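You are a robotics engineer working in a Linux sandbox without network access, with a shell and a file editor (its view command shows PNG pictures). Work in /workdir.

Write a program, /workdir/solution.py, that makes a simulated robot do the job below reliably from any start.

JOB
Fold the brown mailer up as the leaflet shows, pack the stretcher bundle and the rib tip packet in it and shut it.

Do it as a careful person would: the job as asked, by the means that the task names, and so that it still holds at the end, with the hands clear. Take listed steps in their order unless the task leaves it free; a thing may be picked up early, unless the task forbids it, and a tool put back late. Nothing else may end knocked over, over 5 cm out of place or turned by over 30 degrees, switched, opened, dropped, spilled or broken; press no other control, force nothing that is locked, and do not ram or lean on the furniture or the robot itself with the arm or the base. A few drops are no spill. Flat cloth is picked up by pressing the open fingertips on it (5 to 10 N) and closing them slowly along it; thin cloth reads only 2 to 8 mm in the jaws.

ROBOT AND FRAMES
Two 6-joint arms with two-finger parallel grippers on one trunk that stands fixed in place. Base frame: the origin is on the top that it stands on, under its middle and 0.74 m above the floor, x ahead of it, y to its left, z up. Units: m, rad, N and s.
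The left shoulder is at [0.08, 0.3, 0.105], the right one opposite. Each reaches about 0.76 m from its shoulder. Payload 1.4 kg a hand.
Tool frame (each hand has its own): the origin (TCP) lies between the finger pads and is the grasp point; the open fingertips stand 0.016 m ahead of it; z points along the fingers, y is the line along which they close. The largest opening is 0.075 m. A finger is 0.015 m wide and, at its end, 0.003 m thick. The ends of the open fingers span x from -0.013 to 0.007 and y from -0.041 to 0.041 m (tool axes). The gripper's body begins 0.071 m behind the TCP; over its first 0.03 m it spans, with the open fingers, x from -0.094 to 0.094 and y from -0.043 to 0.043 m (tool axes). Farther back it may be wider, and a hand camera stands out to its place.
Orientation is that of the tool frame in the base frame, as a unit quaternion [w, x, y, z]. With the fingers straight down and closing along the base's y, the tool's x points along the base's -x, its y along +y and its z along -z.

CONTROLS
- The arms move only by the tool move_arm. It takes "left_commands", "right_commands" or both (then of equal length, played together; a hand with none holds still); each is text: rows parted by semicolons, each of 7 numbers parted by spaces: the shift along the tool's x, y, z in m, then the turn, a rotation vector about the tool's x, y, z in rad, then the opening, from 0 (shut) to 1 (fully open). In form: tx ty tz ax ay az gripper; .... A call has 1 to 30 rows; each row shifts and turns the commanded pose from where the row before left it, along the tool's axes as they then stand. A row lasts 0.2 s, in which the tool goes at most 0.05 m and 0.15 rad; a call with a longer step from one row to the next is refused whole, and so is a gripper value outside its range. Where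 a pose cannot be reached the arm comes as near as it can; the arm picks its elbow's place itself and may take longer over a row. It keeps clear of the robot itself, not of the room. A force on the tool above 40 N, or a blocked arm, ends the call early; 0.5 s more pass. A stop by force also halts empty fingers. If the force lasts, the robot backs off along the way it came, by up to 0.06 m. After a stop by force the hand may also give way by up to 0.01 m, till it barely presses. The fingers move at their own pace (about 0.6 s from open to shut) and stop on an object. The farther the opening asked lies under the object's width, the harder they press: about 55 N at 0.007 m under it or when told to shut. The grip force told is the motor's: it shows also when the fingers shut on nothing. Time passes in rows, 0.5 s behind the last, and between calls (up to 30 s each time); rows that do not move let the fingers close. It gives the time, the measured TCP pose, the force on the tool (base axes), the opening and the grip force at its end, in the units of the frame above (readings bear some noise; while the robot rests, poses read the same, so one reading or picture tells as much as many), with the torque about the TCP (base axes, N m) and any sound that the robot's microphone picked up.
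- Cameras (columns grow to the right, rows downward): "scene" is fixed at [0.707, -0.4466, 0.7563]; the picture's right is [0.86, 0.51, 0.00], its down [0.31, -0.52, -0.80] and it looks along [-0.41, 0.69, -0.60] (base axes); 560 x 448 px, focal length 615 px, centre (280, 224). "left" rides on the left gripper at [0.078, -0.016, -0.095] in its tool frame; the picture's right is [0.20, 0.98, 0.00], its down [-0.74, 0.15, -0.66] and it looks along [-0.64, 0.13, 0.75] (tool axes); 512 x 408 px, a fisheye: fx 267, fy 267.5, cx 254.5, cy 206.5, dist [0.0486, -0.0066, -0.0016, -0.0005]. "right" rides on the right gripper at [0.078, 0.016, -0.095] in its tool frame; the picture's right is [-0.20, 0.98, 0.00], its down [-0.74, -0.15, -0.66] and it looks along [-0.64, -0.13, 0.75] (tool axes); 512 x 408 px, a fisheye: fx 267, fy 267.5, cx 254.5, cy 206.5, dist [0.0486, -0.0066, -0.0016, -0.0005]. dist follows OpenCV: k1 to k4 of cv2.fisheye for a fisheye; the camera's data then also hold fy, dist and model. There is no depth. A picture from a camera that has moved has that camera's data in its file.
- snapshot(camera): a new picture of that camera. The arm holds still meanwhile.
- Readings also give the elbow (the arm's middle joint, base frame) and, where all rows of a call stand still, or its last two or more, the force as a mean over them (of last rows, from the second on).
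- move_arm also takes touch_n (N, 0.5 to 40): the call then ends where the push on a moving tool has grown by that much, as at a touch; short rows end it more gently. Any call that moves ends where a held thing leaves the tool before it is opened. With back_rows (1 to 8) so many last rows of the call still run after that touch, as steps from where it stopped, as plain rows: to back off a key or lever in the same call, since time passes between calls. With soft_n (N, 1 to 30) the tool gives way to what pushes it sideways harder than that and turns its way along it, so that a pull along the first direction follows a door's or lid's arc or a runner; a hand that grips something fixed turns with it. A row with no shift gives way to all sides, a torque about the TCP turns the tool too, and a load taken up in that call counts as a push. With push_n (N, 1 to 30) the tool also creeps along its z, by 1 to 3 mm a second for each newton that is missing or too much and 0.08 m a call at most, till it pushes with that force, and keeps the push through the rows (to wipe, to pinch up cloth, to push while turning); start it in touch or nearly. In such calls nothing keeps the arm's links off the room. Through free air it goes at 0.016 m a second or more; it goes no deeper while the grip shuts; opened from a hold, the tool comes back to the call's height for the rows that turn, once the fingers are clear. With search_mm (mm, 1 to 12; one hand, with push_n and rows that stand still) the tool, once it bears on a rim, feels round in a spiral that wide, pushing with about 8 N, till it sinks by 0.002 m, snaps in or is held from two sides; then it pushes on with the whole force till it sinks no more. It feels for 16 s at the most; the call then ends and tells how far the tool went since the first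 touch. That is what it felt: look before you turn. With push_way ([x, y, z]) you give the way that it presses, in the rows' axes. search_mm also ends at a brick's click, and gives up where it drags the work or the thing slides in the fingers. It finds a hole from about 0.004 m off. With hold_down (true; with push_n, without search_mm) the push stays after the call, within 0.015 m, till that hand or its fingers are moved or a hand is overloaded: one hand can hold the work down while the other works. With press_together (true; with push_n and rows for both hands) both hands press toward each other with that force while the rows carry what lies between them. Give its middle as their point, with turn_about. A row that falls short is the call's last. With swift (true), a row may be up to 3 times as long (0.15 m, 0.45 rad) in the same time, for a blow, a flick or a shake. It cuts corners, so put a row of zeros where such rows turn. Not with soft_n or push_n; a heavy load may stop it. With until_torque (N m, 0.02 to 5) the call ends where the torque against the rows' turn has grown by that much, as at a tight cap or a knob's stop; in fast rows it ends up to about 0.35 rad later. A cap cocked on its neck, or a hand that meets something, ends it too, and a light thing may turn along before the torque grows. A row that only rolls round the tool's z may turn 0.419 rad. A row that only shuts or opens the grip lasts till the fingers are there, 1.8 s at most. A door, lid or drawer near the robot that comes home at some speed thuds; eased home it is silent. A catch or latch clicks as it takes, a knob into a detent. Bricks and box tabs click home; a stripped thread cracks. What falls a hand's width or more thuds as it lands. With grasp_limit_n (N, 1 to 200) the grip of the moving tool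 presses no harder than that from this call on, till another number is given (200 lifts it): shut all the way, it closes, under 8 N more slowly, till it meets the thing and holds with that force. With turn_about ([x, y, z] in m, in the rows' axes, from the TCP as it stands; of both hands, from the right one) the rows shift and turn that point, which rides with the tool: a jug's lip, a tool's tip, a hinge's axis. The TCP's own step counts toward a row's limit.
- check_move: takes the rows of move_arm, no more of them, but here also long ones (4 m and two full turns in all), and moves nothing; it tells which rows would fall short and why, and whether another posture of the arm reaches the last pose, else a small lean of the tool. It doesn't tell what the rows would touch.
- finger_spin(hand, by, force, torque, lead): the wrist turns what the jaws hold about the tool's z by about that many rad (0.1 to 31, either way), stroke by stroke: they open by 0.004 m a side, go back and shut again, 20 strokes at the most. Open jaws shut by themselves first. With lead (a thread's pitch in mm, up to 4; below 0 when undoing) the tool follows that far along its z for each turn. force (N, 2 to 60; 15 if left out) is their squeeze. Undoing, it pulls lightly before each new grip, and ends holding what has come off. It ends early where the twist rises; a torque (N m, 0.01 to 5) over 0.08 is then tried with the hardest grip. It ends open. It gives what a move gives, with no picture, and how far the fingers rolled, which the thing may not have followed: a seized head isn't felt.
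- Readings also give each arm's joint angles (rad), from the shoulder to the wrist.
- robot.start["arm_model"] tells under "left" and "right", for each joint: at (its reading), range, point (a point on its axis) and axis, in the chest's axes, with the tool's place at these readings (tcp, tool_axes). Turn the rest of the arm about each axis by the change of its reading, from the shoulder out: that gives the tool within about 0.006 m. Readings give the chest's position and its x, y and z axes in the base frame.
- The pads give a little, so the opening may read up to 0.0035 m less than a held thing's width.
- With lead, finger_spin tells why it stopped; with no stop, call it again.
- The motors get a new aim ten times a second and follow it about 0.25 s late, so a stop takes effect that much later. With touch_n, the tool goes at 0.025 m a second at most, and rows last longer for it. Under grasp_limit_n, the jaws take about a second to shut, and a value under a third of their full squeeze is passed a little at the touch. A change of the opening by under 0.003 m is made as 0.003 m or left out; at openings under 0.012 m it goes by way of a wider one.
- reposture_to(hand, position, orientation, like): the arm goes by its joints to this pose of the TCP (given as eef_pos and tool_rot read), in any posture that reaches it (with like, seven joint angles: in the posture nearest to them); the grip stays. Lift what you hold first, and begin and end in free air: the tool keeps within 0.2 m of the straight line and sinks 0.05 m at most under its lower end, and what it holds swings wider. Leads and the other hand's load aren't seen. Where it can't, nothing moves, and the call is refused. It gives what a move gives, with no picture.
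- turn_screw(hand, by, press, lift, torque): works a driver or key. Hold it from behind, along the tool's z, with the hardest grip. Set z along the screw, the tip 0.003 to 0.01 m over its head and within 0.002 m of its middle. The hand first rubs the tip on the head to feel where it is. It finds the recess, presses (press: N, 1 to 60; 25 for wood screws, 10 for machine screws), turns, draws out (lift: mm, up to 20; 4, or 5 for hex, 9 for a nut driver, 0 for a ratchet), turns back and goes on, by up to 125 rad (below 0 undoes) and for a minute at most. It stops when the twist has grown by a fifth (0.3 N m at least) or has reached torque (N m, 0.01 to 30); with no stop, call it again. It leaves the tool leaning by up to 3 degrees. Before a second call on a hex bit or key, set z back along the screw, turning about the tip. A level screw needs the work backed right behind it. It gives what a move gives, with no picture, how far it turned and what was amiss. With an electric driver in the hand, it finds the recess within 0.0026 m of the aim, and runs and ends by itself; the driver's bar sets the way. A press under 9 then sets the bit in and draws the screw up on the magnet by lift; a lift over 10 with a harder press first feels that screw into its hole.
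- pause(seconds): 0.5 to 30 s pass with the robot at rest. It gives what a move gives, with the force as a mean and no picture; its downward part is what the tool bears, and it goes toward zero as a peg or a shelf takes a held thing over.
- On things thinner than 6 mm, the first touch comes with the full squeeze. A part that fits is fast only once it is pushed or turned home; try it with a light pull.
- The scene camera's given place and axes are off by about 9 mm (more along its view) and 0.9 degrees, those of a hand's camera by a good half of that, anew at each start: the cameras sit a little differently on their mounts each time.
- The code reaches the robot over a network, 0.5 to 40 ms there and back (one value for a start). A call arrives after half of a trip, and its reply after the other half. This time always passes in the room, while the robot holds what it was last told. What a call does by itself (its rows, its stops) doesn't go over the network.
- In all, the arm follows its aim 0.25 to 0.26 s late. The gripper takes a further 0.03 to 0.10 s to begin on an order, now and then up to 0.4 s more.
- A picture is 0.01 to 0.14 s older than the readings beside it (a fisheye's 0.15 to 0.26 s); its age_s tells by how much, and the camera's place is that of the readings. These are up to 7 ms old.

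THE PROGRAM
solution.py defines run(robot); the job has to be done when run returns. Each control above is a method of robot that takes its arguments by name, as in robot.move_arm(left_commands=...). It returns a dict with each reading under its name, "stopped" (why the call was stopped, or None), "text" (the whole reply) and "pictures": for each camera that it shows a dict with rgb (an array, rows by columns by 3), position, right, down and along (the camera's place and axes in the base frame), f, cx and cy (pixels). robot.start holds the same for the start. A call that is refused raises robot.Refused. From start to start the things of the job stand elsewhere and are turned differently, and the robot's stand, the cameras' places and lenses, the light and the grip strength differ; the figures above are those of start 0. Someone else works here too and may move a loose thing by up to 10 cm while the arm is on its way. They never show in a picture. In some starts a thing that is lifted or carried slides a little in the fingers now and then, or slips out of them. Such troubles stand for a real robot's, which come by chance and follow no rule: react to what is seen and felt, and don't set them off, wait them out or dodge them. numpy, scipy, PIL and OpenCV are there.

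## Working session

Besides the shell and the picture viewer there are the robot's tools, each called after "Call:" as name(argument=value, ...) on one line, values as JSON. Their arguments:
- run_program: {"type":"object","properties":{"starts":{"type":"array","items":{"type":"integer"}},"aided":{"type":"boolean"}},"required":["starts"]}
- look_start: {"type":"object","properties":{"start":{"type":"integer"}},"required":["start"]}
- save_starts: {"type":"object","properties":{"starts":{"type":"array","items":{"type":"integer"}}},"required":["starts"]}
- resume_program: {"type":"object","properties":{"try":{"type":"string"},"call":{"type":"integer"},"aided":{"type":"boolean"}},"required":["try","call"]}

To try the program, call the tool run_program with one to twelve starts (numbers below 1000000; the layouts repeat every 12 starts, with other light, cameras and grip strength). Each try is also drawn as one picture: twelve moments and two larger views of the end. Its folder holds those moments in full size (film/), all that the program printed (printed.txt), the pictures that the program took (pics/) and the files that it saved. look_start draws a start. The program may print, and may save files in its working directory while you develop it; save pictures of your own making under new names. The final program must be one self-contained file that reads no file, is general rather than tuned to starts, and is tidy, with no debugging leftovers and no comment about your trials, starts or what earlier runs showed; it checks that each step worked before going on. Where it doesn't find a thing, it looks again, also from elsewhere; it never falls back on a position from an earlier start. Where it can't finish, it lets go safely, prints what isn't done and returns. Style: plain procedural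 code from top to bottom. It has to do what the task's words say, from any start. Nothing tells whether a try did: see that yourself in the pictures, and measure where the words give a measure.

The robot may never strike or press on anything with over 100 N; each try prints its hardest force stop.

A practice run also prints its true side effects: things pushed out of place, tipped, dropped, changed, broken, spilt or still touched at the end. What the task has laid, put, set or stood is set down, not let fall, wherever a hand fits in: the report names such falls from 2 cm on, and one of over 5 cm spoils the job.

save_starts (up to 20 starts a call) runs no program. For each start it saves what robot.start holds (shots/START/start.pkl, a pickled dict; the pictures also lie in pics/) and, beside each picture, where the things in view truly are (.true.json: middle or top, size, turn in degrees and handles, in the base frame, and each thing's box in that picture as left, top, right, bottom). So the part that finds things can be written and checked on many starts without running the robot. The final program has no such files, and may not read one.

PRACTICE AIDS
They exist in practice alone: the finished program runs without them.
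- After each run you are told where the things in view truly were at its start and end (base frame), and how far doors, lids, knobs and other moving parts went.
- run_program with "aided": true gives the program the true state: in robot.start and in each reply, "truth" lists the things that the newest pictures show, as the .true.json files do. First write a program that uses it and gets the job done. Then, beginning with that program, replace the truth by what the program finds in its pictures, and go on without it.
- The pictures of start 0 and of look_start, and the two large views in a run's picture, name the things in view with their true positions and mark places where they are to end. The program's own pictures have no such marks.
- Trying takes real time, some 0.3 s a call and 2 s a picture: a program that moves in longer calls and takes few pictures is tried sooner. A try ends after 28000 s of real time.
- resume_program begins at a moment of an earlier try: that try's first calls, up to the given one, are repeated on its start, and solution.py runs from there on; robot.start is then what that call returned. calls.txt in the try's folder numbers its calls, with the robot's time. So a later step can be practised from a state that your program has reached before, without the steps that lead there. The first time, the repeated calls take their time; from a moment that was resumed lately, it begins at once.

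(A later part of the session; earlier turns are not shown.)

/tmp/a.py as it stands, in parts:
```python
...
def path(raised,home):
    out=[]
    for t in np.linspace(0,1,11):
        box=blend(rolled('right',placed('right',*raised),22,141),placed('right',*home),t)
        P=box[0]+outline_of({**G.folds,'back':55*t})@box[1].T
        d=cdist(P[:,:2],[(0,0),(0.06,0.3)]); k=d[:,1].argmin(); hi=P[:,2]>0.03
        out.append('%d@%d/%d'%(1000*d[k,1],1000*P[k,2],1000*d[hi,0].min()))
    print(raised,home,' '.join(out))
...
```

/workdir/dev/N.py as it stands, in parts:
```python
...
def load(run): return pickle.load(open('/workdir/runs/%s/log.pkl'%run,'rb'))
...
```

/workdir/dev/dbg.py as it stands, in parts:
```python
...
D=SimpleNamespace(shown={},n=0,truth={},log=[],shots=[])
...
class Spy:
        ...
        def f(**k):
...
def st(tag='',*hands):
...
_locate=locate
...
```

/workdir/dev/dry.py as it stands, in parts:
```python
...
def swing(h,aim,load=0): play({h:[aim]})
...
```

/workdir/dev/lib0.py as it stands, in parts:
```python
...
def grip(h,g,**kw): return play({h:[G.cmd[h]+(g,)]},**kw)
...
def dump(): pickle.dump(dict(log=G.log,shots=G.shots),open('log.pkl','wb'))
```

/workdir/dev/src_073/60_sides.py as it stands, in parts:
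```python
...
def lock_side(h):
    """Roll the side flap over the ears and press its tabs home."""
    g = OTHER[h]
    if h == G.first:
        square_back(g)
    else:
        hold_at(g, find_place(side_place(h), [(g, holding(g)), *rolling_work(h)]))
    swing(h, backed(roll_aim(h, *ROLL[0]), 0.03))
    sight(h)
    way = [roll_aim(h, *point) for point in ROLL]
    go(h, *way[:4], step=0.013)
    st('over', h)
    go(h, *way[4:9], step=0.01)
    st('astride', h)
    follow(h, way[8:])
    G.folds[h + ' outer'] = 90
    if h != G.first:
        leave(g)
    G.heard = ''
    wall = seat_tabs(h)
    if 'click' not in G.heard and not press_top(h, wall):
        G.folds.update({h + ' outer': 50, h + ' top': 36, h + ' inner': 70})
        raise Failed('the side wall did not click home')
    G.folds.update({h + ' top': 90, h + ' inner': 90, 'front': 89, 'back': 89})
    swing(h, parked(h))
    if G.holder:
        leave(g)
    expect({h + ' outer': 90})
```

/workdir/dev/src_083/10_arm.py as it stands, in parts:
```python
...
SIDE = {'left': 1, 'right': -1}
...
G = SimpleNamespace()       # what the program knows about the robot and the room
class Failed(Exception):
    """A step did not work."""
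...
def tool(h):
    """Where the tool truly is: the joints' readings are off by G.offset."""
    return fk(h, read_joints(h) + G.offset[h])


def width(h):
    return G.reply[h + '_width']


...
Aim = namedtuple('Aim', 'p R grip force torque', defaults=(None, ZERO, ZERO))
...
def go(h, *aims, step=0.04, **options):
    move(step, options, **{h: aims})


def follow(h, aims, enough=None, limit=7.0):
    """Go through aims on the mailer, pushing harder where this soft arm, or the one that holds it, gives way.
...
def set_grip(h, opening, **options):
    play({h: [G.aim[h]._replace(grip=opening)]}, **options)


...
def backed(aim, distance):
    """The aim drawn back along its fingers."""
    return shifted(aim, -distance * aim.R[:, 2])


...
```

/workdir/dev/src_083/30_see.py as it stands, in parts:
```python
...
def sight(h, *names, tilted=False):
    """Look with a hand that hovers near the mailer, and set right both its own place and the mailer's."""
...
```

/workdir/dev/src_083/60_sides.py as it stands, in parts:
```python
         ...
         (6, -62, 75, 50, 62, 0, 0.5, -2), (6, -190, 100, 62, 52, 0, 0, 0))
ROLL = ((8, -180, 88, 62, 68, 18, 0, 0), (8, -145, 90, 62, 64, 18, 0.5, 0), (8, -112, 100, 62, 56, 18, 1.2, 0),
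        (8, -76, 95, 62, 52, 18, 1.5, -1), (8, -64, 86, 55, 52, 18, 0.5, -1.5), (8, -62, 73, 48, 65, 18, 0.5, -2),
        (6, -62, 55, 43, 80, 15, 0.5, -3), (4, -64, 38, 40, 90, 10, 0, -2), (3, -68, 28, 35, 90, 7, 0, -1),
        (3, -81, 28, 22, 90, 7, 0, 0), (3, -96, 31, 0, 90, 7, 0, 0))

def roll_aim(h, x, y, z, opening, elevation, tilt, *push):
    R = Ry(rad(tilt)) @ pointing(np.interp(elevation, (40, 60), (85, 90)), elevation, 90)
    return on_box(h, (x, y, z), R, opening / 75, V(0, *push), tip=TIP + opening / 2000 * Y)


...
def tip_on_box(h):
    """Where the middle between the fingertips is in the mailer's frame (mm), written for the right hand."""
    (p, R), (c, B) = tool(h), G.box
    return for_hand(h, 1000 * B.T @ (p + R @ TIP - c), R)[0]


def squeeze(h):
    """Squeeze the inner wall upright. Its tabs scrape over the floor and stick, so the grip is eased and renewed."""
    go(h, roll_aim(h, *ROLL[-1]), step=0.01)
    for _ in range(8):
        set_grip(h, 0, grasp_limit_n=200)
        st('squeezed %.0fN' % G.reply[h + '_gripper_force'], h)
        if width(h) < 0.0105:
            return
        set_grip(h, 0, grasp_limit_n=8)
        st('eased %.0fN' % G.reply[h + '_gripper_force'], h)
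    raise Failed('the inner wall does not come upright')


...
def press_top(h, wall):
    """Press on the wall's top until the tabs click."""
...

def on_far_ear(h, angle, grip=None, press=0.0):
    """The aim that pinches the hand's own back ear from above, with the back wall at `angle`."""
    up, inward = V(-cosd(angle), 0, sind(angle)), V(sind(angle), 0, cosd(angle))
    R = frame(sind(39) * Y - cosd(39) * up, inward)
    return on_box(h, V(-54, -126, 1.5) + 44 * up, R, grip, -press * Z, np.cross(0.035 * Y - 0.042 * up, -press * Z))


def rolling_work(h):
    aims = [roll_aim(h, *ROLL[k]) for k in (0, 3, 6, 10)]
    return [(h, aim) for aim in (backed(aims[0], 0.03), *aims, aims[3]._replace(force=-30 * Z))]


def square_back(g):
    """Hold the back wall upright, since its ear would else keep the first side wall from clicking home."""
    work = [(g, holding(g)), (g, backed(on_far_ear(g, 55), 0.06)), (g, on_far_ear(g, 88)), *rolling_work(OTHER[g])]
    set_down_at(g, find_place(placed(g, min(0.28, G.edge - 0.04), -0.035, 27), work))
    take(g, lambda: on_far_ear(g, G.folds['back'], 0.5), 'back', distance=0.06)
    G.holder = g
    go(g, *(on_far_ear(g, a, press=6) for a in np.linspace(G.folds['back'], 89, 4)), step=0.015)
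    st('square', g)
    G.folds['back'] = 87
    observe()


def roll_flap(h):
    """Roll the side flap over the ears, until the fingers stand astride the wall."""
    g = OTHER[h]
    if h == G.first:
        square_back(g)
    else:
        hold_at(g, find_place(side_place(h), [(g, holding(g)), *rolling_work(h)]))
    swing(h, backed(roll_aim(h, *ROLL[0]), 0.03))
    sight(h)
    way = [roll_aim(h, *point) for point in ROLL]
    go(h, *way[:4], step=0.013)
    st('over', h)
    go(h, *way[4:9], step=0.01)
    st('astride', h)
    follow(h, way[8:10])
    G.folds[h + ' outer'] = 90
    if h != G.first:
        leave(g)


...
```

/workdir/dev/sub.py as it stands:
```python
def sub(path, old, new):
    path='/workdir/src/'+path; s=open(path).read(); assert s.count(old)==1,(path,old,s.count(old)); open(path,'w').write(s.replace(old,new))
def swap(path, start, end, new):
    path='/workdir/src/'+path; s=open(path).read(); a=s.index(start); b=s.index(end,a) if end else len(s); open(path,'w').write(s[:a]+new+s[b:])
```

View /workdir/pics/m.png

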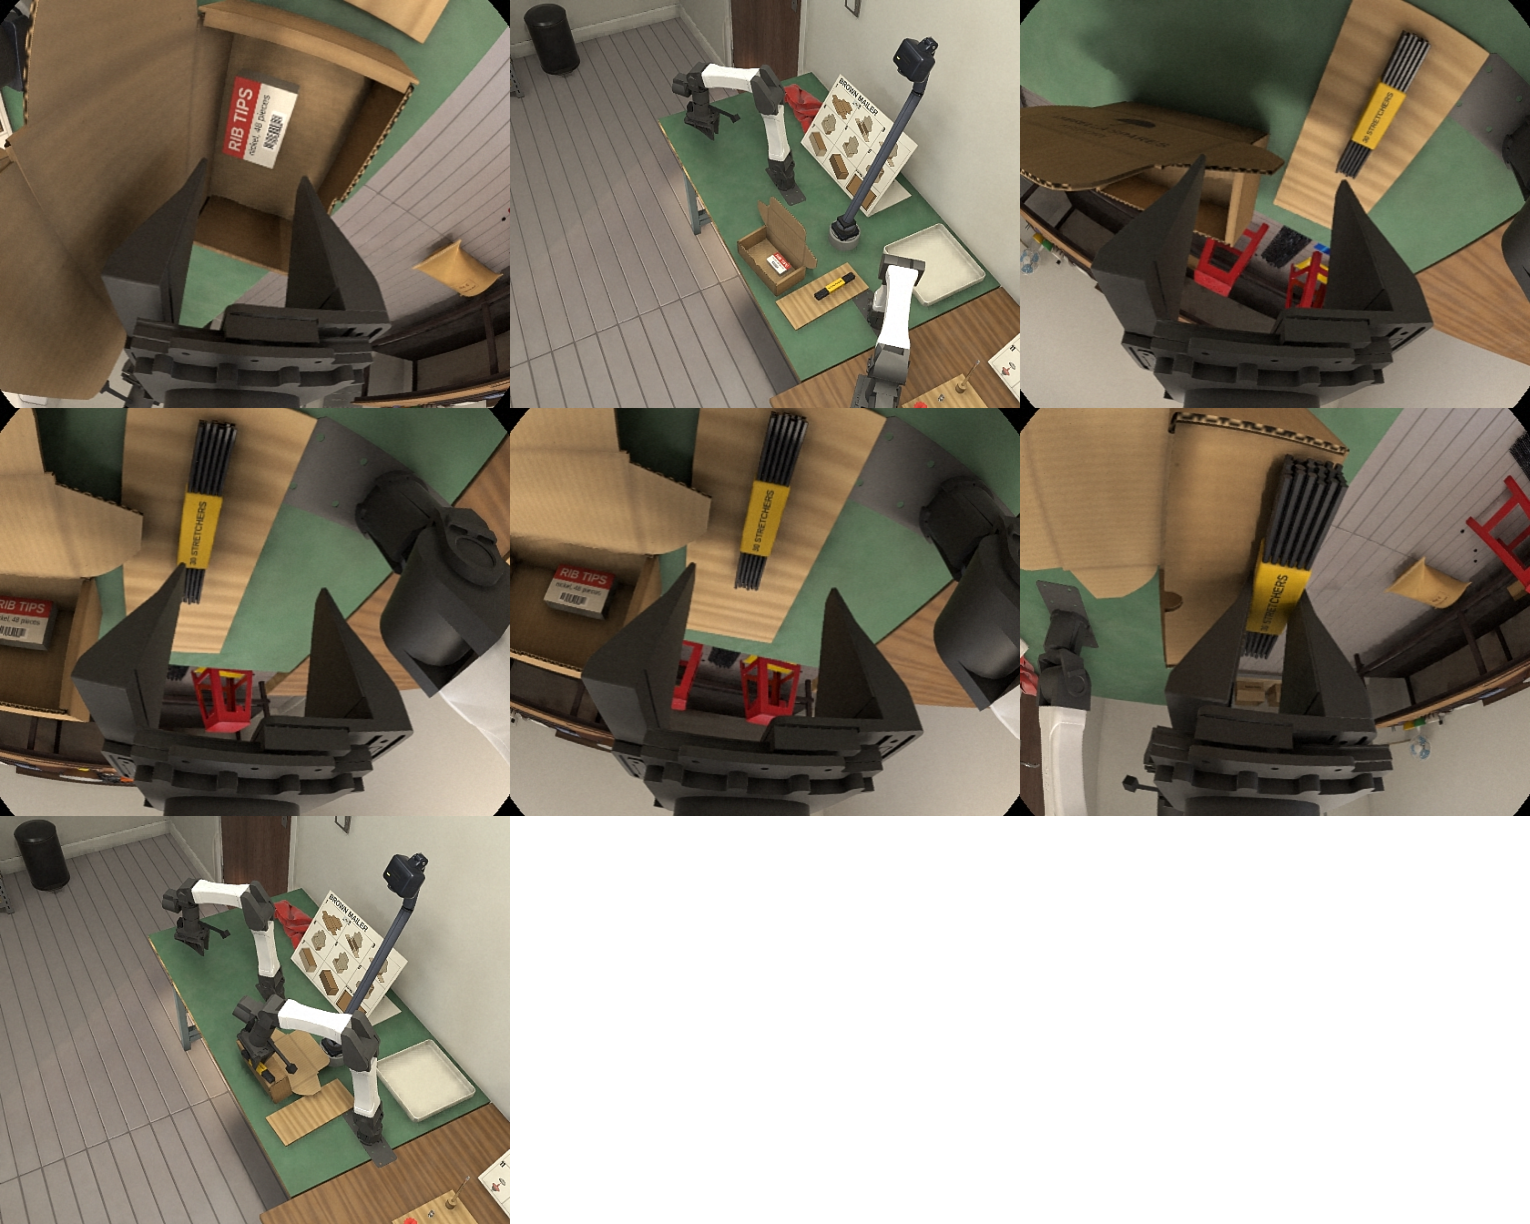

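```bash
cd /workdir; for s in 156 157 158 159 160 161 162 163 164 165 166 167; do echo "-- $s"; grep -E "squeezed|rubbed|opened|touch box|press box|heard|square box" runs/083_start$s/log.txt | grep -v "th .*| l tip.*| r tip" | sed -E 's/box [-0-9,]+ th [-0-9]+//; s/ [0-9]+deg//' | cut -c1-110 | tr '\n' ';' | sed 's/  */ /g'; echo; done
```

```text
-- 156
141 square |bw=84 | l tip [-52 116 39] err [2 1 4] w2.2;150 squeezed 55N pitch -1 roll -1 |Rwt=68 Riw=112 | r tip [ 4 -100 34] err [ 1 -4 3] w8.4; ! 152 heard click, click;152 rubbed |Rwt=81 Riw=99 | r tip [ 6 -101 26] err [ 3 -1 -2] w9.4;155 opened |Rfe=90 | r tip [ 3 -101 28] err [ 1 -1 0] w22.3;203 squeezed 48N |bw=85 l=-6 Lwt=75 Liw=105 | l tip [ 2 90 35] err [-1 -6 4] w8.6; ! 205 heard click, click;205 rubbed |l=-8 Lwt=81 Liw=99 | l tip [ 3 88 30] err [ 0 -2 2] w9.1;208 opened pitch -1 roll -0 | | l tip [ 0 88 33] err [-2 -1 5] w22.3;
-- 157
163 square |bw=85 | r tip [ -52 -118 36] err [ 2 -3 1] w2.2;172 squeezed 51N pitch -1 roll 0 |Lfe=90 Lwt=69 Liw=111 | l tip [ 3 96 35] err [1 0 4] w8.3; ! 174 heard click, click;174 rubbed |Lwt=81 Liw=100 | l tip [ 4 97 28] err [1 1 0] w9.4;177 opened | | l tip [ 3 96 31] err [0 0 3] w22.3;228 squeezed 60N |bw=86 l=-6 Rfe=90 Rwt=70 Riw=109 | r tip [ 3 -90 35] err [0 6 4] w9.0;230 rubbed | | r tip [ 4 -89 31] err [1 1 3] w9.7; ! 231 heard click, click;231 rubbed |l=-9 Rwt=84 Riw=96 | r tip [ 5 -90 26] err [ 2 0 -2] w9.4;234 opened | | r tip [ 2 -90 29] err [-1 -1 1] w22.3;
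-- 158
152 square pitch 0 roll -1 |bw=87 Lbe=-2 | l tip [-53 118 35] err [1 3 0] w2.2;161 squeezed 49N |fw=87 Lbe=-2 Rwt=71 Riw=110 | r tip [ 5 -100 35] err [ 2 -4 4] w8.6; ! 163 heard click, click;163 rubbed |Rwt=81 Riw=99 | r tip [ 6 -102 30] err [ 3 -1 2] w9.4;166 opened |Rfe=90 | r tip [ 5 -100 32] err [2 0 4] w22.3;214 squeezed 59N pitch -1 roll -1 |bw=86 l=-6 Lfe=90 Lwt=76 Liw=105 | l tip [ 5 92 35] err [ 2 -4 4] w8.6; ! 216 heard click, click;216 rubbed |l=-8 Lwt=82 Liw=99 | l tip [ 7 91 29] err [ 4 -1 1] w9.4;219 opened | | l tip [ 5 92 32] err [2 0 4] w22.3;
-- 159
166 square |bw=88 | l tip [-54 117 35] err [ 0 2 -1] w2.1;175 squeezed 54N |Rwt=72 Riw=109 | r tip [ 3 -97 36] err [ 1 -1 5] w8.5; ! 177 heard click, click;177 rubbed |Rwt=82 Riw=98 | r tip [ 4 -97 28] err [1 0 0] w9.2;180 opened | | r tip [ 3 -97 30] err [ 0 -1 2] w22.3;228 squeezed 38N |bw=86 l=-6 Lwt=69 Liw=111 | l tip [ 1 91 35] err [-1 -4 4] w8.5;230 rubbed | | l tip [ 2 90 31] err [-1 -1 3] w8.5;231 rubbed | | l tip [ 1 91 30] err [-1 0 2] w8.5;234 opened |Lfe=89 Liw=99 | l tip [ 4 91 30] err [ 1 -1 2] w22.3;237 touch pitch -11 roll 4 |bw=88 Lwt=72 Liw=101 | l tip [ 8 91 63] err [0 2 2] w11.5;238 press pitch -8 roll -0 |l=-4 Liw=108 | l tip [ 8 87 45] err [ 0 -2 -18] w8.5;239 press pitch -8 roll -0 | | l tip [ 8 87 44] err [ 0 -3 -19] w8.5;240 press pitch -3 roll -0 |l=-10 | l tip [10 84 39] err [ 2 -5 -24] w8.5; ! 257 heard click, click;264 squeezed 54N |l=-11 | l tip [ 2 96 29] err [-1 0 -2] w8.5;268 opened | | l tip [ 1 95 29] err [-2 0 1] w22.3;
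-- 160
152 square |bw=85 Lbe=2 | l tip [-52 117 35] err [3 2 0] w2.0;161 squeezed 50N |Rfe=90 Rwt=69 Riw=111 | r tip [ 5 -99 33] err [ 2 -3 2] w8.6; ! 163 heard click, click;163 rubbed |Rwt=82 Riw=99 | r tip [ 6 -101 27] err [ 3 -1 -1] w9.2;166 opened | | r tip [ 4 -100 29] err [1 0 1] w22.4;215 squeezed 50N pitch -1 roll -1 |bw=85 l=-6 Lwt=79 Liw=101 | l tip [ 2 91 34] err [-1 -4 3] w8.6; ! 217 heard click, click;217 rubbed |l=-8 | l tip [ 3 91 29] err [0 0 1] w9.2;220 opened |bw=87 | l tip [ 2 90 32] err [-1 -1 4] w22.1;
-- 161
167 square |bw=87 | l tip [-53 118 34] err [ 1 3 -1] w2.2;176 squeezed 52N |Lbe=-2 Rfe=90 Rwt=69 Riw=111 | r tip [ 3 -96 35] err [0 0 4] w8.6; ! 178 heard click, click;178 rubbed |Rwt=81 Riw=100 | r tip [ 3 -97 29] err [ 0 -1 1] w9.2;181 opened | | r tip [ 2 -96 31] err [-1 0 3] w22.4;230 squeezed 52N |bw=86 l=-6 Lfe=90 Lwt=76 Liw=104 | l tip [ 4 92 33] err [ 1 -4 2] w8.6; ! 232 heard click, click;232 rubbed |l=-8 Lwt=80 Liw=100 | l tip [ 4 91 27] err [ 1 -1 -1] w9.2;235 opened | | l tip [ 2 91 30] err [-1 -1 2] w22.2;
-- 162
157 square pitch -0 roll -1 |bw=84 | l tip [-52 117 39] err [2 2 4] w2.2;166 squeezed 50N |Rwt=71 Riw=109 | r tip [ 2 -100 34] err [ 0 -3 3] w8.6; ! 168 heard click, click;168 rubbed |Rwt=82 Riw=99 | r tip [ 3 -101 28] err [ 0 -2 -1] w9.4;171 opened | | r tip [ 2 -101 30] err [-1 -1 2] w22.3;219 squeezed 42N |bw=85 l=-7 Lwt=74 Liw=98 | l tip [ 2 89 36] err [-1 -7 5] w13.3;221 squeezed 50N pitch -1 roll -1 |Lwt=75 Liw=105 | l tip [ 1 91 35] err [-2 -5 4] w8.6; ! 223 heard click, click;223 rubbed |Lwt=81 Liw=99 | l tip [ 3 89 30] err [ 0 -1 2] w9.4;226 opened |bw=87 | l tip [-1 91 33] err [-4 0 5] w22.3; ! 371 heard thud, thud;
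-- 163
171 square |bw=86 | l tip [-54 119 32] err [ 0 4 -3] w2.1;180 squeezed 43N |Rfe=90 Rwt=69 Riw=111 | r tip [ 4 -97 35] err [ 1 -1 3] w8.4;182 rubbed | | r tip [ 5 -99 30] err [ 2 -2 2] w8.4;183 rubbed | | r tip [ 4 -100 27] err [ 2 -3 -1] w8.4;186 opened |fw=85 Rwt=73 Riw=98 | r tip [ 9 -97 23] err [ 6 0 -5] w22.7;189 touch |l=-2? Rfe=87 Row=51 Rwt=55 Riw=63 | r tip [ 8 -96 67] err [0 1 6] w0.0;190 press |Rfe=100 Rbe=95 Row=57 Rwt=47 Riw=71 | r tip [ 8 -90 63] err [0 7 0] w0.0;191 press |Rbe=97 Rwt=43 Riw=75 | r tip [ 8 -90 62] err [ 0 7 -1] w0.0;192 press |Rfe=102 Rbe=98 | r tip [ 8 -91 58] err [ 0 6 -5] w0.0;208 square |bw=88 | l tip [-54 118 34] err [ 0 3 -1] w2.1;217 squeezed 41N |Rfe=92 Row=69 Rwt=84 Riw=26 | r tip [ -2 -98 63] err [-5 -2 32] w0.0;219 rubbed |Rwt=112 Riw=-12 | r tip [ -2 -101 55] err [-5 -4 26] w0.0;220 rubbed |Lbe=-3 Rfe=90 Rbe=87 Row=65 Rwt=87 Riw=22 | r tip [ -9 -105 64] err [-11 -7 36] w3.6;223 opened |Rbe=89 | r tip [ -9 -115 56] err [-11 -16 28] w21.8;226 touch |Row=52 Rwt=86 Riw=30 | r tip [ 14 -97 62] err [6 3 1] w0.0;227 press | | r tip [ 16 -98 60] err [ 7 3 -3] w0.0;228 press |Rwt=89 Riw=26 | r tip [ 16 -98 59] err [ 7 3 -4] w0.0;229 press |Riw=24 | r tip [ 15 -100 55] err [ 7 1 -8] w0.0;246 square |bw=88 | l tip [-57 117 33] err [-2 2 -2] w2.1;
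-- 164
165 square |bw=88 | l tip [-56 116 31] err [-2 1 -4] w2.0;174 squeezed 58N |Rwt=69 Riw=111 | r tip [ 3 -99 35] err [ 0 -3 4] w8.3; ! 176 heard click, click;176 rubbed |fw=87 Rwt=82 Riw=98 | r tip [ 6 -100 27] err [ 3 -1 -1] w9.2;179 opened | | r tip [ 3 -100 29] err [ 0 -1 1] w22.4;229 squeezed 19N |bw=85 l=-7 Lfe=90 Lwt=70 Liw=110 | l tip [ 1 94 32] err [-2 -2 1] w8.9; ! 231 heard click, click;231 rubbed |l=-9 Lwt=80 Liw=100 | l tip [ 2 93 27] err [-1 -1 -1] w9.2;234 opened | | l tip [ 0 93 30] err [-3 0 2] w22.1; ! 275 heard thud;
-- 165
166 square |bw=87 | l tip [-55 116 33] err [ 0 1 -2] w2.0;175 squeezed 56N |Rwt=69 Riw=111 | r tip [ 4 -98 34] err [ 1 -2 3] w8.5; ! 177 heard click, click;177 rubbed |Rwt=80 Riw=100 | r tip [ 4 -100 29] err [ 1 -1 1] w9.4;180 opened | | r tip [ 4 -98 31] err [1 0 3] w22.4;228 squeezed 56N |l=-6 Lfe=90 Lwt=71 Liw=109 | l tip [ 3 90 33] err [ 0 -5 2] w8.5; ! 230 heard click, click;230 rubbed |l=-8 Lwt=82 Liw=99 | l tip [ 5 89 27] err [ 2 -1 -1] w9.2;233 opened | | l tip [ 1 90 31] err [-1 -1 3] w22.3;
-- 166
153 square |bw=87 | r tip [ -54 -118 36] err [ 1 -3 1] w2.1;163 squeezed 57N |Lwt=70 Liw=110 | l tip [ 3 99 32] err [0 3 1] w8.4; ! 165 heard click, click;165 rubbed |Lwt=80 Liw=100 | l tip [ 4 100 27] err [ 1 1 -1] w9.3;168 opened | | l tip [ 3 99 29] err [0 0 1] w22.2;216 squeezed 57N pitch -2 roll 1 |bw=85 l=-7 Rwt=70 Riw=110 | r tip [ 4 -88 33] err [1 7 2] w8.4; ! 218 heard click, click;218 rubbed |l=-10 Rwt=82 Riw=98 | r tip [ 6 -87 24] err [ 3 1 -4] w9.3;221 opened | | r tip [ 3 -89 26] err [ 0 -1 -2] w22.2;
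-- 167
154 square |bw=86 | l tip [-55 117 33] err [ 0 2 -2] w2.2;163 squeezed 50N |Rfe=90 Rwt=72 Riw=108 | r tip [ 5 -99 35] err [ 2 -3 4] w8.5; ! 165 heard click, click;165 rubbed |Rwt=83 Riw=97 | r tip [ 8 -100 25] err [ 5 -1 -3] w9.2;168 opened | | r tip [ 5 -100 28] err [ 2 -1 0] w22.2;217 squeezed 51N pitch -2 roll -0 |bw=86 l=-5 Lfe=90 Lwt=78 Liw=102 | l tip [ 3 91 34] err [ 0 -5 3] w8.5; ! 219 heard click, click;219 rubbed |l=-8 Lwt=81 Liw=100 | l tip [ 5 90 28] err [ 2 -1 0] w9.2;222 opened | | l tip [ 3 89 30] err [ 0 -1 2] w22.2;
```

```bash
cd /workdir; sed -n 178,187p runs/083_start163/calls.txt | cut -c1-200; cat >> dev/dbg.py <<'E'
def rewind(robot,run,call):
    """the state right after a call in the middle of a step"""
    L=pickle.load(open('/workdir/runs/%s/log.pkl'%run,'rb')); s=[s for s in L['shots'] if s['n']<=call][-1]
    G.__dict__.update(s['state']); G.aim={h:Aim(*a) for h,a in G.aim.items()}; G.parking=s['state'].get('parking',dict(left=50,right=50))
    if s['obs']:
        class Still:
            def snapshot(self,camera): return dict(pictures={camera:s['camera']})
        G.robot=Still(); f=_locate(*s['obs'])
        if f and s['name'] in SIDE: G.offset[s['name']]=G.offset[s['name']]+f.offset
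    e=[e for e in L['log'] if e['n']<=call][-1]; G.reply=e['r']; G.command=dict(e['command']); G.robot=robot; D.n=call; D.truth={**e['truth'],**D.truth}
    for h in SIDE:
        if np.linalg.norm(G.command[h][0]-s['state']['command'][h][0])>1e-4: G.aim[h]=Aim(*tool(h))
def trial(robot,run,call,*jobs):
    global print
    import builtins
    out=open('log.txt','w')
    def print(*a): builtins.print(*a,file=out,flush=True)
    robot=Spy(robot); rewind(robot,run,call); D.live=True; D.tag='trial'
    try:
        for job in jobs: job()
    except Exception as e: print(traceback.format_exc()[-500:]); st('FAILED','left','right')
    finally: pickle.dump(dict(log=D.log,shots=D.shots),open('log.pkl','wb'))
E
cat > dev/x2.py <<'E'
def v1():
    h='right'; G.grip[h]=0; st('start',h)
    for k in range(3):
        wall=tip_on_box(h)[1]
        go(h, roll_aim(h,3,wall,28,0,90,7,0,-8), roll_aim(h,3,wall,28,0,90,7,0,0), step=0.005); st('slack',h)
        set_grip(h, 16/75, grasp_limit_n=200); st('open',h)
        go(h, roll_aim(h,3,-92,31,16,90,7,0,0),roll_aim(h,3,-92,31,16,90,7,0,0)); st('up',h)
        squeeze(h)
        wall = tip_on_box(h)[1]
        aim = roll_aim(h, 3, wall, 28, 0, 90, 7, 0, 0)
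        set_grip(h, 0, grasp_limit_n=13); st('limit',h)
        for push in (23, 30):
            if 'click' not in G.heard:
                go(h, aim._replace(force=-push * Z), aim._replace(force=-push * Z), step=0.005); st('rubbed', h)
        if 'click' in G.heard: break
def run(robot): trial(robot,'083_start163',183,v1)
E
dev/mk dev/x2.py
```

```text
178 448.9 s move_arm
179 450.2 s move_arm
180 450.9 s move_arm
181 451.6 s move_arm
182 452.8 s move_arm
183 453.7 s move_arm
184 454.6 s move_arm
185 456.3 s move_arm
186 457.6 s move_arm
187 458.9 s move_arm
```

Call:
resume_program(try="083_start163", call=183, aided=true)

```text
start 163: the program ran to its end; ended at 463 s after 7 calls; force stops 0; side effects: spares box lid is still touched; spares box right back ear is still touched; spares box left side is still touched; spares box left inner is still touched; picture: runs/084_start163/film.png
truly, at the start (base frame, m): brown mailer middle [0.179, 0.129, 0.002], turned 113.0 degrees; stretcher bundle middle [0.109, 0.504, 0.018], turned -178.0 degrees; brown mailer inside top [0.176, 0.128, 0.003], turned 113.0 degrees; rib tip packet middle [0.252, 0.505, 0.019], turned 93.0 degrees; brown mailer right front ear middle [0.21, 0.274, 0.002], turned to -0.0 degrees (shut 90.0, open 0.0); brown mailer front wall middle [0.258, 0.162, 0.002], turned to 0.0 degrees (shut 90.0, open 0.0); brown mailer left front ear middle [0.304, 0.05, 0.002], turned to -0.0 degrees (shut 90.0, open 0.0); brown mailer right outer wall middle [0.128, 0.251, 0.002], turned to -0.0 degrees (shut 90.0, open 0.0); brown mailer left inner wall middle [0.258, -0.056, 0.002], turned to 0.0 degrees (shut 90.0, open 0.0); brown mailer right wall top middle [0.114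, 0.283, 0.002], turned to 0.0 degrees (shut 90.0, open 0.0); brown mailer right inner wall middle [0.101, 0.315, 0.002], turned to 0.0 degrees (shut 90.0, open 0.0); brown mailer left wall top middle [0.244, -0.025, 0.002], turned to 0.0 degrees (shut 90.0, open 0.0); goods board middle [0.154, 0.504, 0.005], turned 90.0 degrees; brown mailer left outer wall middle [0.231, 0.007, 0.002], turned to -0.0 degrees (shut 90.0, open 0.0); brown mailer right back ear middle [0.055, 0.208, 0.002], turned to 0.0 degrees (shut 90.0, open 0.0); brown mailer back wall middle [0.1, 0.096, 0.002], turned to -0.0 degrees (shut 90.0, open 0.0)
truly, at the end (base frame, m): brown mailer middle [0.294, 0.032, 0.002], turned 61.0 degrees; stretcher bundle middle [0.109, 0.504, 0.018], turned -178.0 degrees; brown mailer inside top [0.29, 0.034, 0.003], turned 61.0 degrees; rib tip packet middle [0.252, 0.505, 0.019], turned 93.0 degrees; brown mailer left inner wall middle [0.248, -0.05, 0.034], turned to 98.7 degrees (shut 90.0, open 0.0); brown mailer left outer wall middle [0.245, -0.056, 0.033], turned to 90.3 degrees (shut 90.0, open 0.0); brown mailer right back ear middle [0.304, 0.165, 0.032], turned to 0.4 degrees (shut 90.0, open 0.0); brown mailer left wall top middle [0.246, -0.053, 0.065], turned to 81.6 degrees (shut 90.0, open 0.0); brown mailer left front ear middle [0.274, -0.068, 0.033], turned to 89.8 degrees (shut 90.0, open 0.0); brown mailer left back ear middle [0.218, -0.037, 0.033], turned to 89.8 degrees (shut 90.0, open 0.0); brown mailer right outer wall middle [0.358, 0.148, 0.002], turned to 0.6 degrees (shut 90.0, open 0.0); brown mailer right lid wing middle [0.287, 0.165, 0.116], turned to 1.1 degrees (shut 90.0, open 0.0); brown mailer right wall top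 middle [0.375, 0.178, 0.002], turned to 1.1 degrees (shut 90.0, open 0.0); brown mailer right inner wall middle [0.392, 0.208, 0.004], turned to 1.2 degrees (shut 90.0, open 0.0); brown mailer left lid wing middle [0.177, -0.032, 0.116], turned to 0.6 degrees (shut 90.0, open 0.0); brown mailer front wall middle [0.342, 0.005, 0.033], turned to 87.4 degrees (shut 90.0, open 0.0)
truly, parts that move: brown mailer right front ear turns from 90 (shut) to 0 (open) degrees: -0 at the start, -25.5 to 0.2 on the way, -12.1 at the end; brown mailer front wall turns from 90 (shut) to 0 (open) degrees: 0 at the start, -3.3 to 147.2 on the way, 87.4 at the end; brown mailer left front ear turns from 90 (shut) to 0 (open) degrees: -0 at the start, -25.5 to 172 on the way, 89.8 at the end; brown mailer right outer wall turns from 90 (shut) to 0 (open) degrees: -0 at the start, -1 to 12.5 on the way, 0.6 at the end; brown mailer left inner wall turns from 90 (shut) to 0 (open) degrees: 0 at the start, 0 to 111.1 on the way, 98.7 at the end; brown mailer right wall top turns from 90 (shut) to 0 (open) degrees: 0 at the start, -0.1 to 8.8 on the way, 1.1 at the end; brown mailer right inner wall turns from 90 (shut) to 0 (open) degrees: 0 at the start, 0 to 4.3 on the way, 1.2 at the end; brown mailer left wall top turns from 90 (shut) to 0 (open) degrees: 0 at the start, -0.2 to 99 on the way, 81.6 at the end
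```

```bash
cd /workdir; d=$(ls -d runs/08[4-9]* | tail -1); echo $d; cut -c1-200 $d/log.txt
```

```text
runs/084_start163
183 start box 278,32,0 th -29 |fw=86? bw=86? Lfe=-12? Rfe=90? Rbe=90? Row=90? Rwt=70? Riw=110? | r tip [   4 -100   27] err [0 0 0] 0deg w8.4
184 slack box 278,32,0 th -29 | | r tip [  5 -97  34] err [2 3 6] 1deg w8.4
185 open box 278,32,0 th -29 |Riw=102 | r tip [  4 -97  34] err [2 3 6] 1deg w15.5
186 up box 278,32,0 th -29 |Rwt=72 Riw=98 | r tip [  4 -95  33] err [1 5 2] 1deg w15.5
188 squeezed 59N box 278,32,0 th -29 |Rwt=69 Riw=111 | r tip [  4 -98  34] err [ 1 -2  2] 1deg w8.4
189 limit box 278,32,0 th -29 | | r tip [  4 -98  33] err [ 1 -2  2] 1deg w9.0
  ! 190 heard click, click
190 rubbed box 278,32,0 th -29 |Rwt=82 Riw=99 | r tip [  5 -98  25] err [ 2  0 -3] 1deg w9.5
```

```bash
cd /workdir; cat > dev/c2.py <<'E'
import sys,re,glob; sys.path.insert(0,'/workdir/dev')
from N import *
for d in sorted(glob.glob('/workdir/runs/08[23]_start*')):
    run=d.split('/')[-1]
    try: L=load(run)
    except Exception: continue
    E={e['n']:e for e in L['log']}
    lines=open(d+'/log.txt').read().split('\n')
    for i,l in enumerate(lines):
        m=re.match(r'(\d+) squeezed.*\| ([lr]) tip.* w([\d.]+)',l)
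        if m and 5<float(m[3])<10.5:
            n=int(m[1]); h={'l':'left','r':'right'}[m[2]]
            print(run,n,h[0],' '.join('%.1f/%.0f%s'%(1000*E[k]['r'][h+'_width'],E[k]['r'][h+'_gripper_force'],'*' if E[k]['r'].get('heard') else '') for k in range(n-1,n+4) if k in E))
E
python3 dev/c2.py
```

```text
083_start156 150 r 8.4/55 8.4/55 9.1/14 9.4/9* 9.4/9
083_start156 203 l 8.6/48 8.6/48 9.1/14 9.1/15* 9.1/14
083_start157 172 l 8.3/51 8.3/51 9.0/15 9.4/12* 9.4/11
083_start157 228 r 9.4/60 9.0/60 9.4/15 9.7/16 9.4/13*
083_start158 161 r 8.6/49 8.6/49 9.0/15 9.4/16* 9.4/16
083_start158 214 l 8.6/60 8.6/59 9.0/15 9.4/16* 9.4/16
083_start159 175 r 12.6/41 8.5/54 9.2/13 9.2/15* 9.2/14
083_start159 228 l 8.5/37 8.5/38 8.5/38 8.5/38 8.5/38
083_start159 264 l 8.5/54 8.5/54 9.2/13 9.2/14 10.3/1
083_start160 161 r 8.6/50 8.6/50 8.9/17 9.2/14* 9.2/14
083_start160 215 l 8.9/50 8.6/50 9.2/15 9.2/16* 9.2/16
083_start161 176 r 8.6/52 8.6/52 9.0/16 9.2/13* 9.2/13
083_start161 230 l 8.8/51 8.6/52 9.0/16 9.2/15* 9.2/15
083_start162 166 r 8.6/50 8.6/50 9.0/15 9.4/14* 9.4/14
083_start162 221 l 13.7/12 8.6/50 9.0/16 9.4/16* 9.4/16
083_start163 180 r 8.6/44 8.4/43 8.4/42 8.4/42 8.4/42
083_start164 174 r 8.6/58 8.3/58 8.9/15 9.2/10* 9.2/10
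083_start164 229 l 8.9/19 8.9/19 8.9/19 9.2/20* 8.9/20
083_start165 175 r 8.5/56 8.5/56 9.0/14 9.4/16* 9.2/16
083_start165 228 l 8.5/56 8.5/56 9.0/14 9.2/15* 9.2/15
083_start166 163 l 8.4/57 8.4/57 9.0/14 9.3/16* 9.3/16
083_start166 216 r 8.4/57 8.4/57 9.0/15 9.3/16* 9.0/15
083_start167 163 r 8.5/50 8.5/50 8.9/16 9.2/14* 9.2/14
083_start167 217 l 9.6/24 8.5/51 9.2/15 9.2/17* 9.2/14
```

```bash
cd /workdir
cd dev; python3 - <<'E'
from sub import *
f='60_sides.py'
swap(f,"ROLL = ((8, -180","def roll_aim",'''OVER = ((8, -180, 88, 62, 68, 18, 0, 0), (8, -145, 90, 62, 64, 18, 0.5, 0), (8, -112, 100, 62, 56, 18, 1.2, 0),
        (8, -76, 95, 62, 52, 18, 1.5, -1))
OVER_CURLED = ((8, -150, 92, 70, 42, 18, 0, 0), (8, -120, 92, 70, 41, 18, 0, 0), (8, -90, 92, 70, 41, 18, 1, 0),
               (8, -62, 92, 68, 44, 18, 1.5, 0))
DOWN = ((8, -64, 86, 55, 52, 18, 0.5, -1.5), (8, -62, 73, 48, 65, 18, 0.5, -2), (6, -62, 55, 43, 80, 15, 0.5, -3),
        (4, -64, 38, 40, 90, 10, 0, -2), (3, -68, 28, 35, 90, 7, 0, -1), (3, -81, 28, 22, 90, 7, 0, 0))


''')
swap(f,"def squeeze(h):","def on_far_ear",'''def on_wall(h, y, z, opening, push=0):
    """The aim with the fingers astride a side wall."""
    return roll_aim(h, 3, y + opening / 2, z, opening, 90, 7, 0, -push)


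def squeeze(h):
    """Squeeze the inner wall upright. Its tabs scrape over the floor and stick, so the grip is eased and renewed."""
    go(h, on_wall(h, -96, 31, 0), step=0.01)
    for _ in range(8):
        set_grip(h, 0, grasp_limit_n=200)
        st('squeezed %.0fN' % G.reply[h + '_gripper_force'], h)
        if width(h) < 0.0105:
            return
        set_grip(h, 0, grasp_limit_n=8)
        st('eased %.0fN' % G.reply[h + '_gripper_force'], h)


def seat_tabs(h):
    """Squeeze the side wall and rub it down with a light grip, until its tabs click."""
    for _ in range(4):
        squeeze(h)
        wall = tip_on_box(h)[1]
        set_grip(h, 0, grasp_limit_n=13)
        for push in (23, 30):
            if 'click' not in G.heard and width(h) < 0.0105:
                go(h, *[on_wall(h, wall, 28, 0, push)] * 2, step=0.005)
                st('rubbed %.0fN' % G.reply[h + '_gripper_force'], h)
        go(h, on_wall(h, wall, 28, 0), step=0.01)
        set_grip(h, 0.22, grasp_limit_n=200)
        st('opened', h)
        if 'click' in G.heard:
            break
    go(h, on_wall(h, wall, 31, 23), on_wall(h, wall, 88, 24), step=0.02)


''')
swap(f,"def rolling_work","def square_back",'''def roll_way(h):
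    return [roll_aim(h, *point) for point in (OVER if G.folds[h + ' inner'] < 40 else OVER_CURLED) + DOWN]


def rolling_work(h):
    way = roll_way(h)
    return [(h, aim) for aim in (backed(way[0], 0.03), *way[::3], on_wall(h, -96, 28, 0, 30))]


''')
sub(f,'''    swing(h, backed(roll_aim(h, *ROLL[0]), 0.03))
    sight(h)
    way = [roll_aim(h, *point) for point in ROLL]
''','''    swing(h, backed(roll_way(h)[0], 0.03))
    sight(h)
    way = roll_way(h)
''')
sub(f,'''        squeeze(h)
        wall = seat_tabs(h)
        if 'click' not in G.heard and not press_top(h, wall):
            G.folds.update({h + ' outer': 50, h + ' top': 36, h + ' inner': 70})
            raise Failed('the side wall did not click home')
''','''        G.folds.update({h + ' outer': 51, h + ' top': 52, h + ' inner': 63})
        seat_tabs(h)
        if 'click' not in G.heard:
            raise Failed('the side wall did not click home')
''')
sub(f,'''    follow(h, way[8:10])
    G.folds[h + ' outer'] = 90
    if h != G.first:
''','''    follow(h, way[8:])
    if tip_on_box(h)[2] > 45:
        raise Failed('the fingers did not get astride the side wall')
    G.folds[h + ' outer'] = 90
    if h != G.first:
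''')
E
grep -n "ROLL\|press_top" /workdir/src/* /workdir/dev/dry.py; cat dry.py | head -60
```

```text
"""dry run of the steps on each layout: reach, arm-arm gap, gap to the goods board"""
import sys
from N import *
import N
LAY={0:(.405,.257,.204,52,(.125,.55,-177),(.268,.552,94)),1:(.305,.209,-.174,92,(.059,.146,-179),(.202,.144,92)),2:(.355,.21,.158,59,(.123,.602,104),(.154,.462,15)),
3:(.355,.202,.228,82,(.144,.534,-124),(.228,.649,147)),4:(.355,.231,.214,75,(.092,.596,126),(.172,.478,37)),5:(.308,.166,.118,87,(.071,.634,77),(.034,.496,-12)),
6:(.358,.213,.127,96,(.155,.599,43),(.048,.504,-46)),7:(.358,.179,.129,113,(.109,.504,-178),(.252,.505,93)),8:(.405,.236,.198,77,(.196,.577,160),(.329,.523,71)),
9:(.405,.242,.159,69,(.211,.468,-124),(.296,.584,147)),10:(.355,.238,-.134,110,(.125,.153,-172),(.267,.168,99)),11:(.355,.242,.194,78,(.154,.603,115),(.21,.471,26))}
REC=[]
def play(tracks,**o):
    for aims in zip(*tracks.values()):
        for h,a in zip(tracks,aims):
            G.aim[h]=a._replace(grip=None); G.grip[h]=G.grip[h] if a.grip is None else a.grip
        REC.append((D.tag,sys._getframe(1).f_code.co_name if sys._getframe(1).f_code.co_name not in('move',) else sys._getframe(3).f_code.co_name,tuple(tracks),dict(G.aim),dict(G.grip),G.box,dict(G.folds)))
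    G.heard+='click'
    return True
def swing(h,aim,load=0): play({h:[aim]})
N.play=play; N.swing=swing; N.park=lambda h:swing(h,parked(h)); N.tool=lambda h:G.aim[h][:2]; N.width=lambda h:0.075*G.grip[h] or 0.007; N.observe=lambda *a,**k:None; N.look=lambda n:None; N.sight=N.check_pinch=N.search_good=N.find_mailer=lambda *a,**k:None; N.follow=lambda h,aims,*a:N.go(h,*aims) or True; G.robot=SimpleNamespace(pause=lambda **k:{'left_gripper_force':0,'right_gripper_force':0}); N.drag_to_edge=lambda:setattr(G,'box',N.edge_place()); N.st=lambda *a:None; N.print=lambda *a,**k:PL.append('%s %d,%d,%d:%d'%(D.tag[4:],*a[1][:2],a[2],a[3])) if 'place' in a[0] and (a[3] or a[2]) else None; PL=[]
def board(k):
    b,p=LAY[k][4:]; B=Rz(rad(b[2])); c=V(b[0],b[1],0)-0.045*B[:,0]-V(0.01,0,0); return c,B
def setup(k):
    e,x,y,yaw,b,p=LAY[k]; G.edge=e-0.008; G.box=(V(x-0.01,y,0),Rz(rad(yaw-90))); G.folds=dict.fromkeys(PANELS,0); G.holder=None; PL.clear(); G.first='right' if y>0 else 'left'; G.heard=''
    G.parking=dict(left=50,right=50); G.offset={h:np.zeros(6) for h in SIDE}; G.aim={h:parked(h) for h in SIDE}; G.grip={h:1.0 for h in SIDE}
    G.goods={'rib tip packet':(V(p[0]-.01,p[1],.019),Rz(rad(p[2]))),'stretcher bundle':(V(b[0]-.01,b[1],.018),Rz(rad(b[2])))}; find_goods()
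    REC.clear()
def board_balls(k,goods):
    c,B=board(k); g=np.stack(np.meshgrid(np.linspace(-.13,.13,27),np.linspace(-.05,.05,11),0.004),-1).reshape(-1,3)
    out=[np.column_stack([c+g@B.T,np.full(len(g),.005)])]
    for n,(p,R) in goods.items():
        s=GOODS[n].size; g=np.stack(np.meshgrid(np.linspace(-s[0]/2+.005,s[0]/2-.005,14),np.linspace(-s[1]/2+.005,s[1]/2-.005,4),.004),-1).reshape(-1,3)
        out.append(np.column_stack([p+g@R.T,np.full(len(g),.005)]))
    return np.vstack(out)
def run_layout(k,steps=None,detail=False):
    setup(k); goods=dict(G.goods)
    tags=[]
    for n,step,args,_ in N.steps():
        D.tag=n; tags.append(n)
        if step is N.pack:
            name=args[0]; g=OTHER[G.first]
            set_down_at(g, find_place(lid_place(G.first, -15), [(g, holding(g))]))
            h,pose,hold,way=best_grip(name)
            for a in (gripping(pose,*hold,.6),gripping(packed_pose(name,way),*hold)): play({h:[shifted(a,0.085*Z),a]})
            swing(h,parked(h)); del G.goods[name]; continue
        try: step(*args)
        except Failed as e: print('fail',n,e)
    out={}
    for tag,fn,hands,aims,grips,box,folds in REC:
        o=out.setdefault(tag,[(9,''),(9,''),(9,''),9]); G.box,G.folds=box,folds
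        packed=tags.index(tag)>=8
        bb=board_balls(k,{} if packed else goods)
        for h in hands:
            o[0]=min(o[0],(room(h,aims[h]),h[0]+':'+fn))
            if tag[4:] not in GOODS:
                e=G.edge; G.edge=-9; o[2]=min(o[2],(clearance(h,ik(h,aims[h].p,aims[h].R),grips[h],bb),h[0]+':'+fn)); G.edge=e
        o[1]=min(o[1],(apart(aims['left'],aims['right']),fn))
        P=panel_poses(box,folds); pts=rim_in_room(P,slice(None))[0]
        if not detail or 1: o[3]=min(o[3],(cdist(pts[::3],bb[:,:3]).min()-0.0065))
    return out
if __name__=='__main__':
    for k in map(int,sys.argv[2:]):
```

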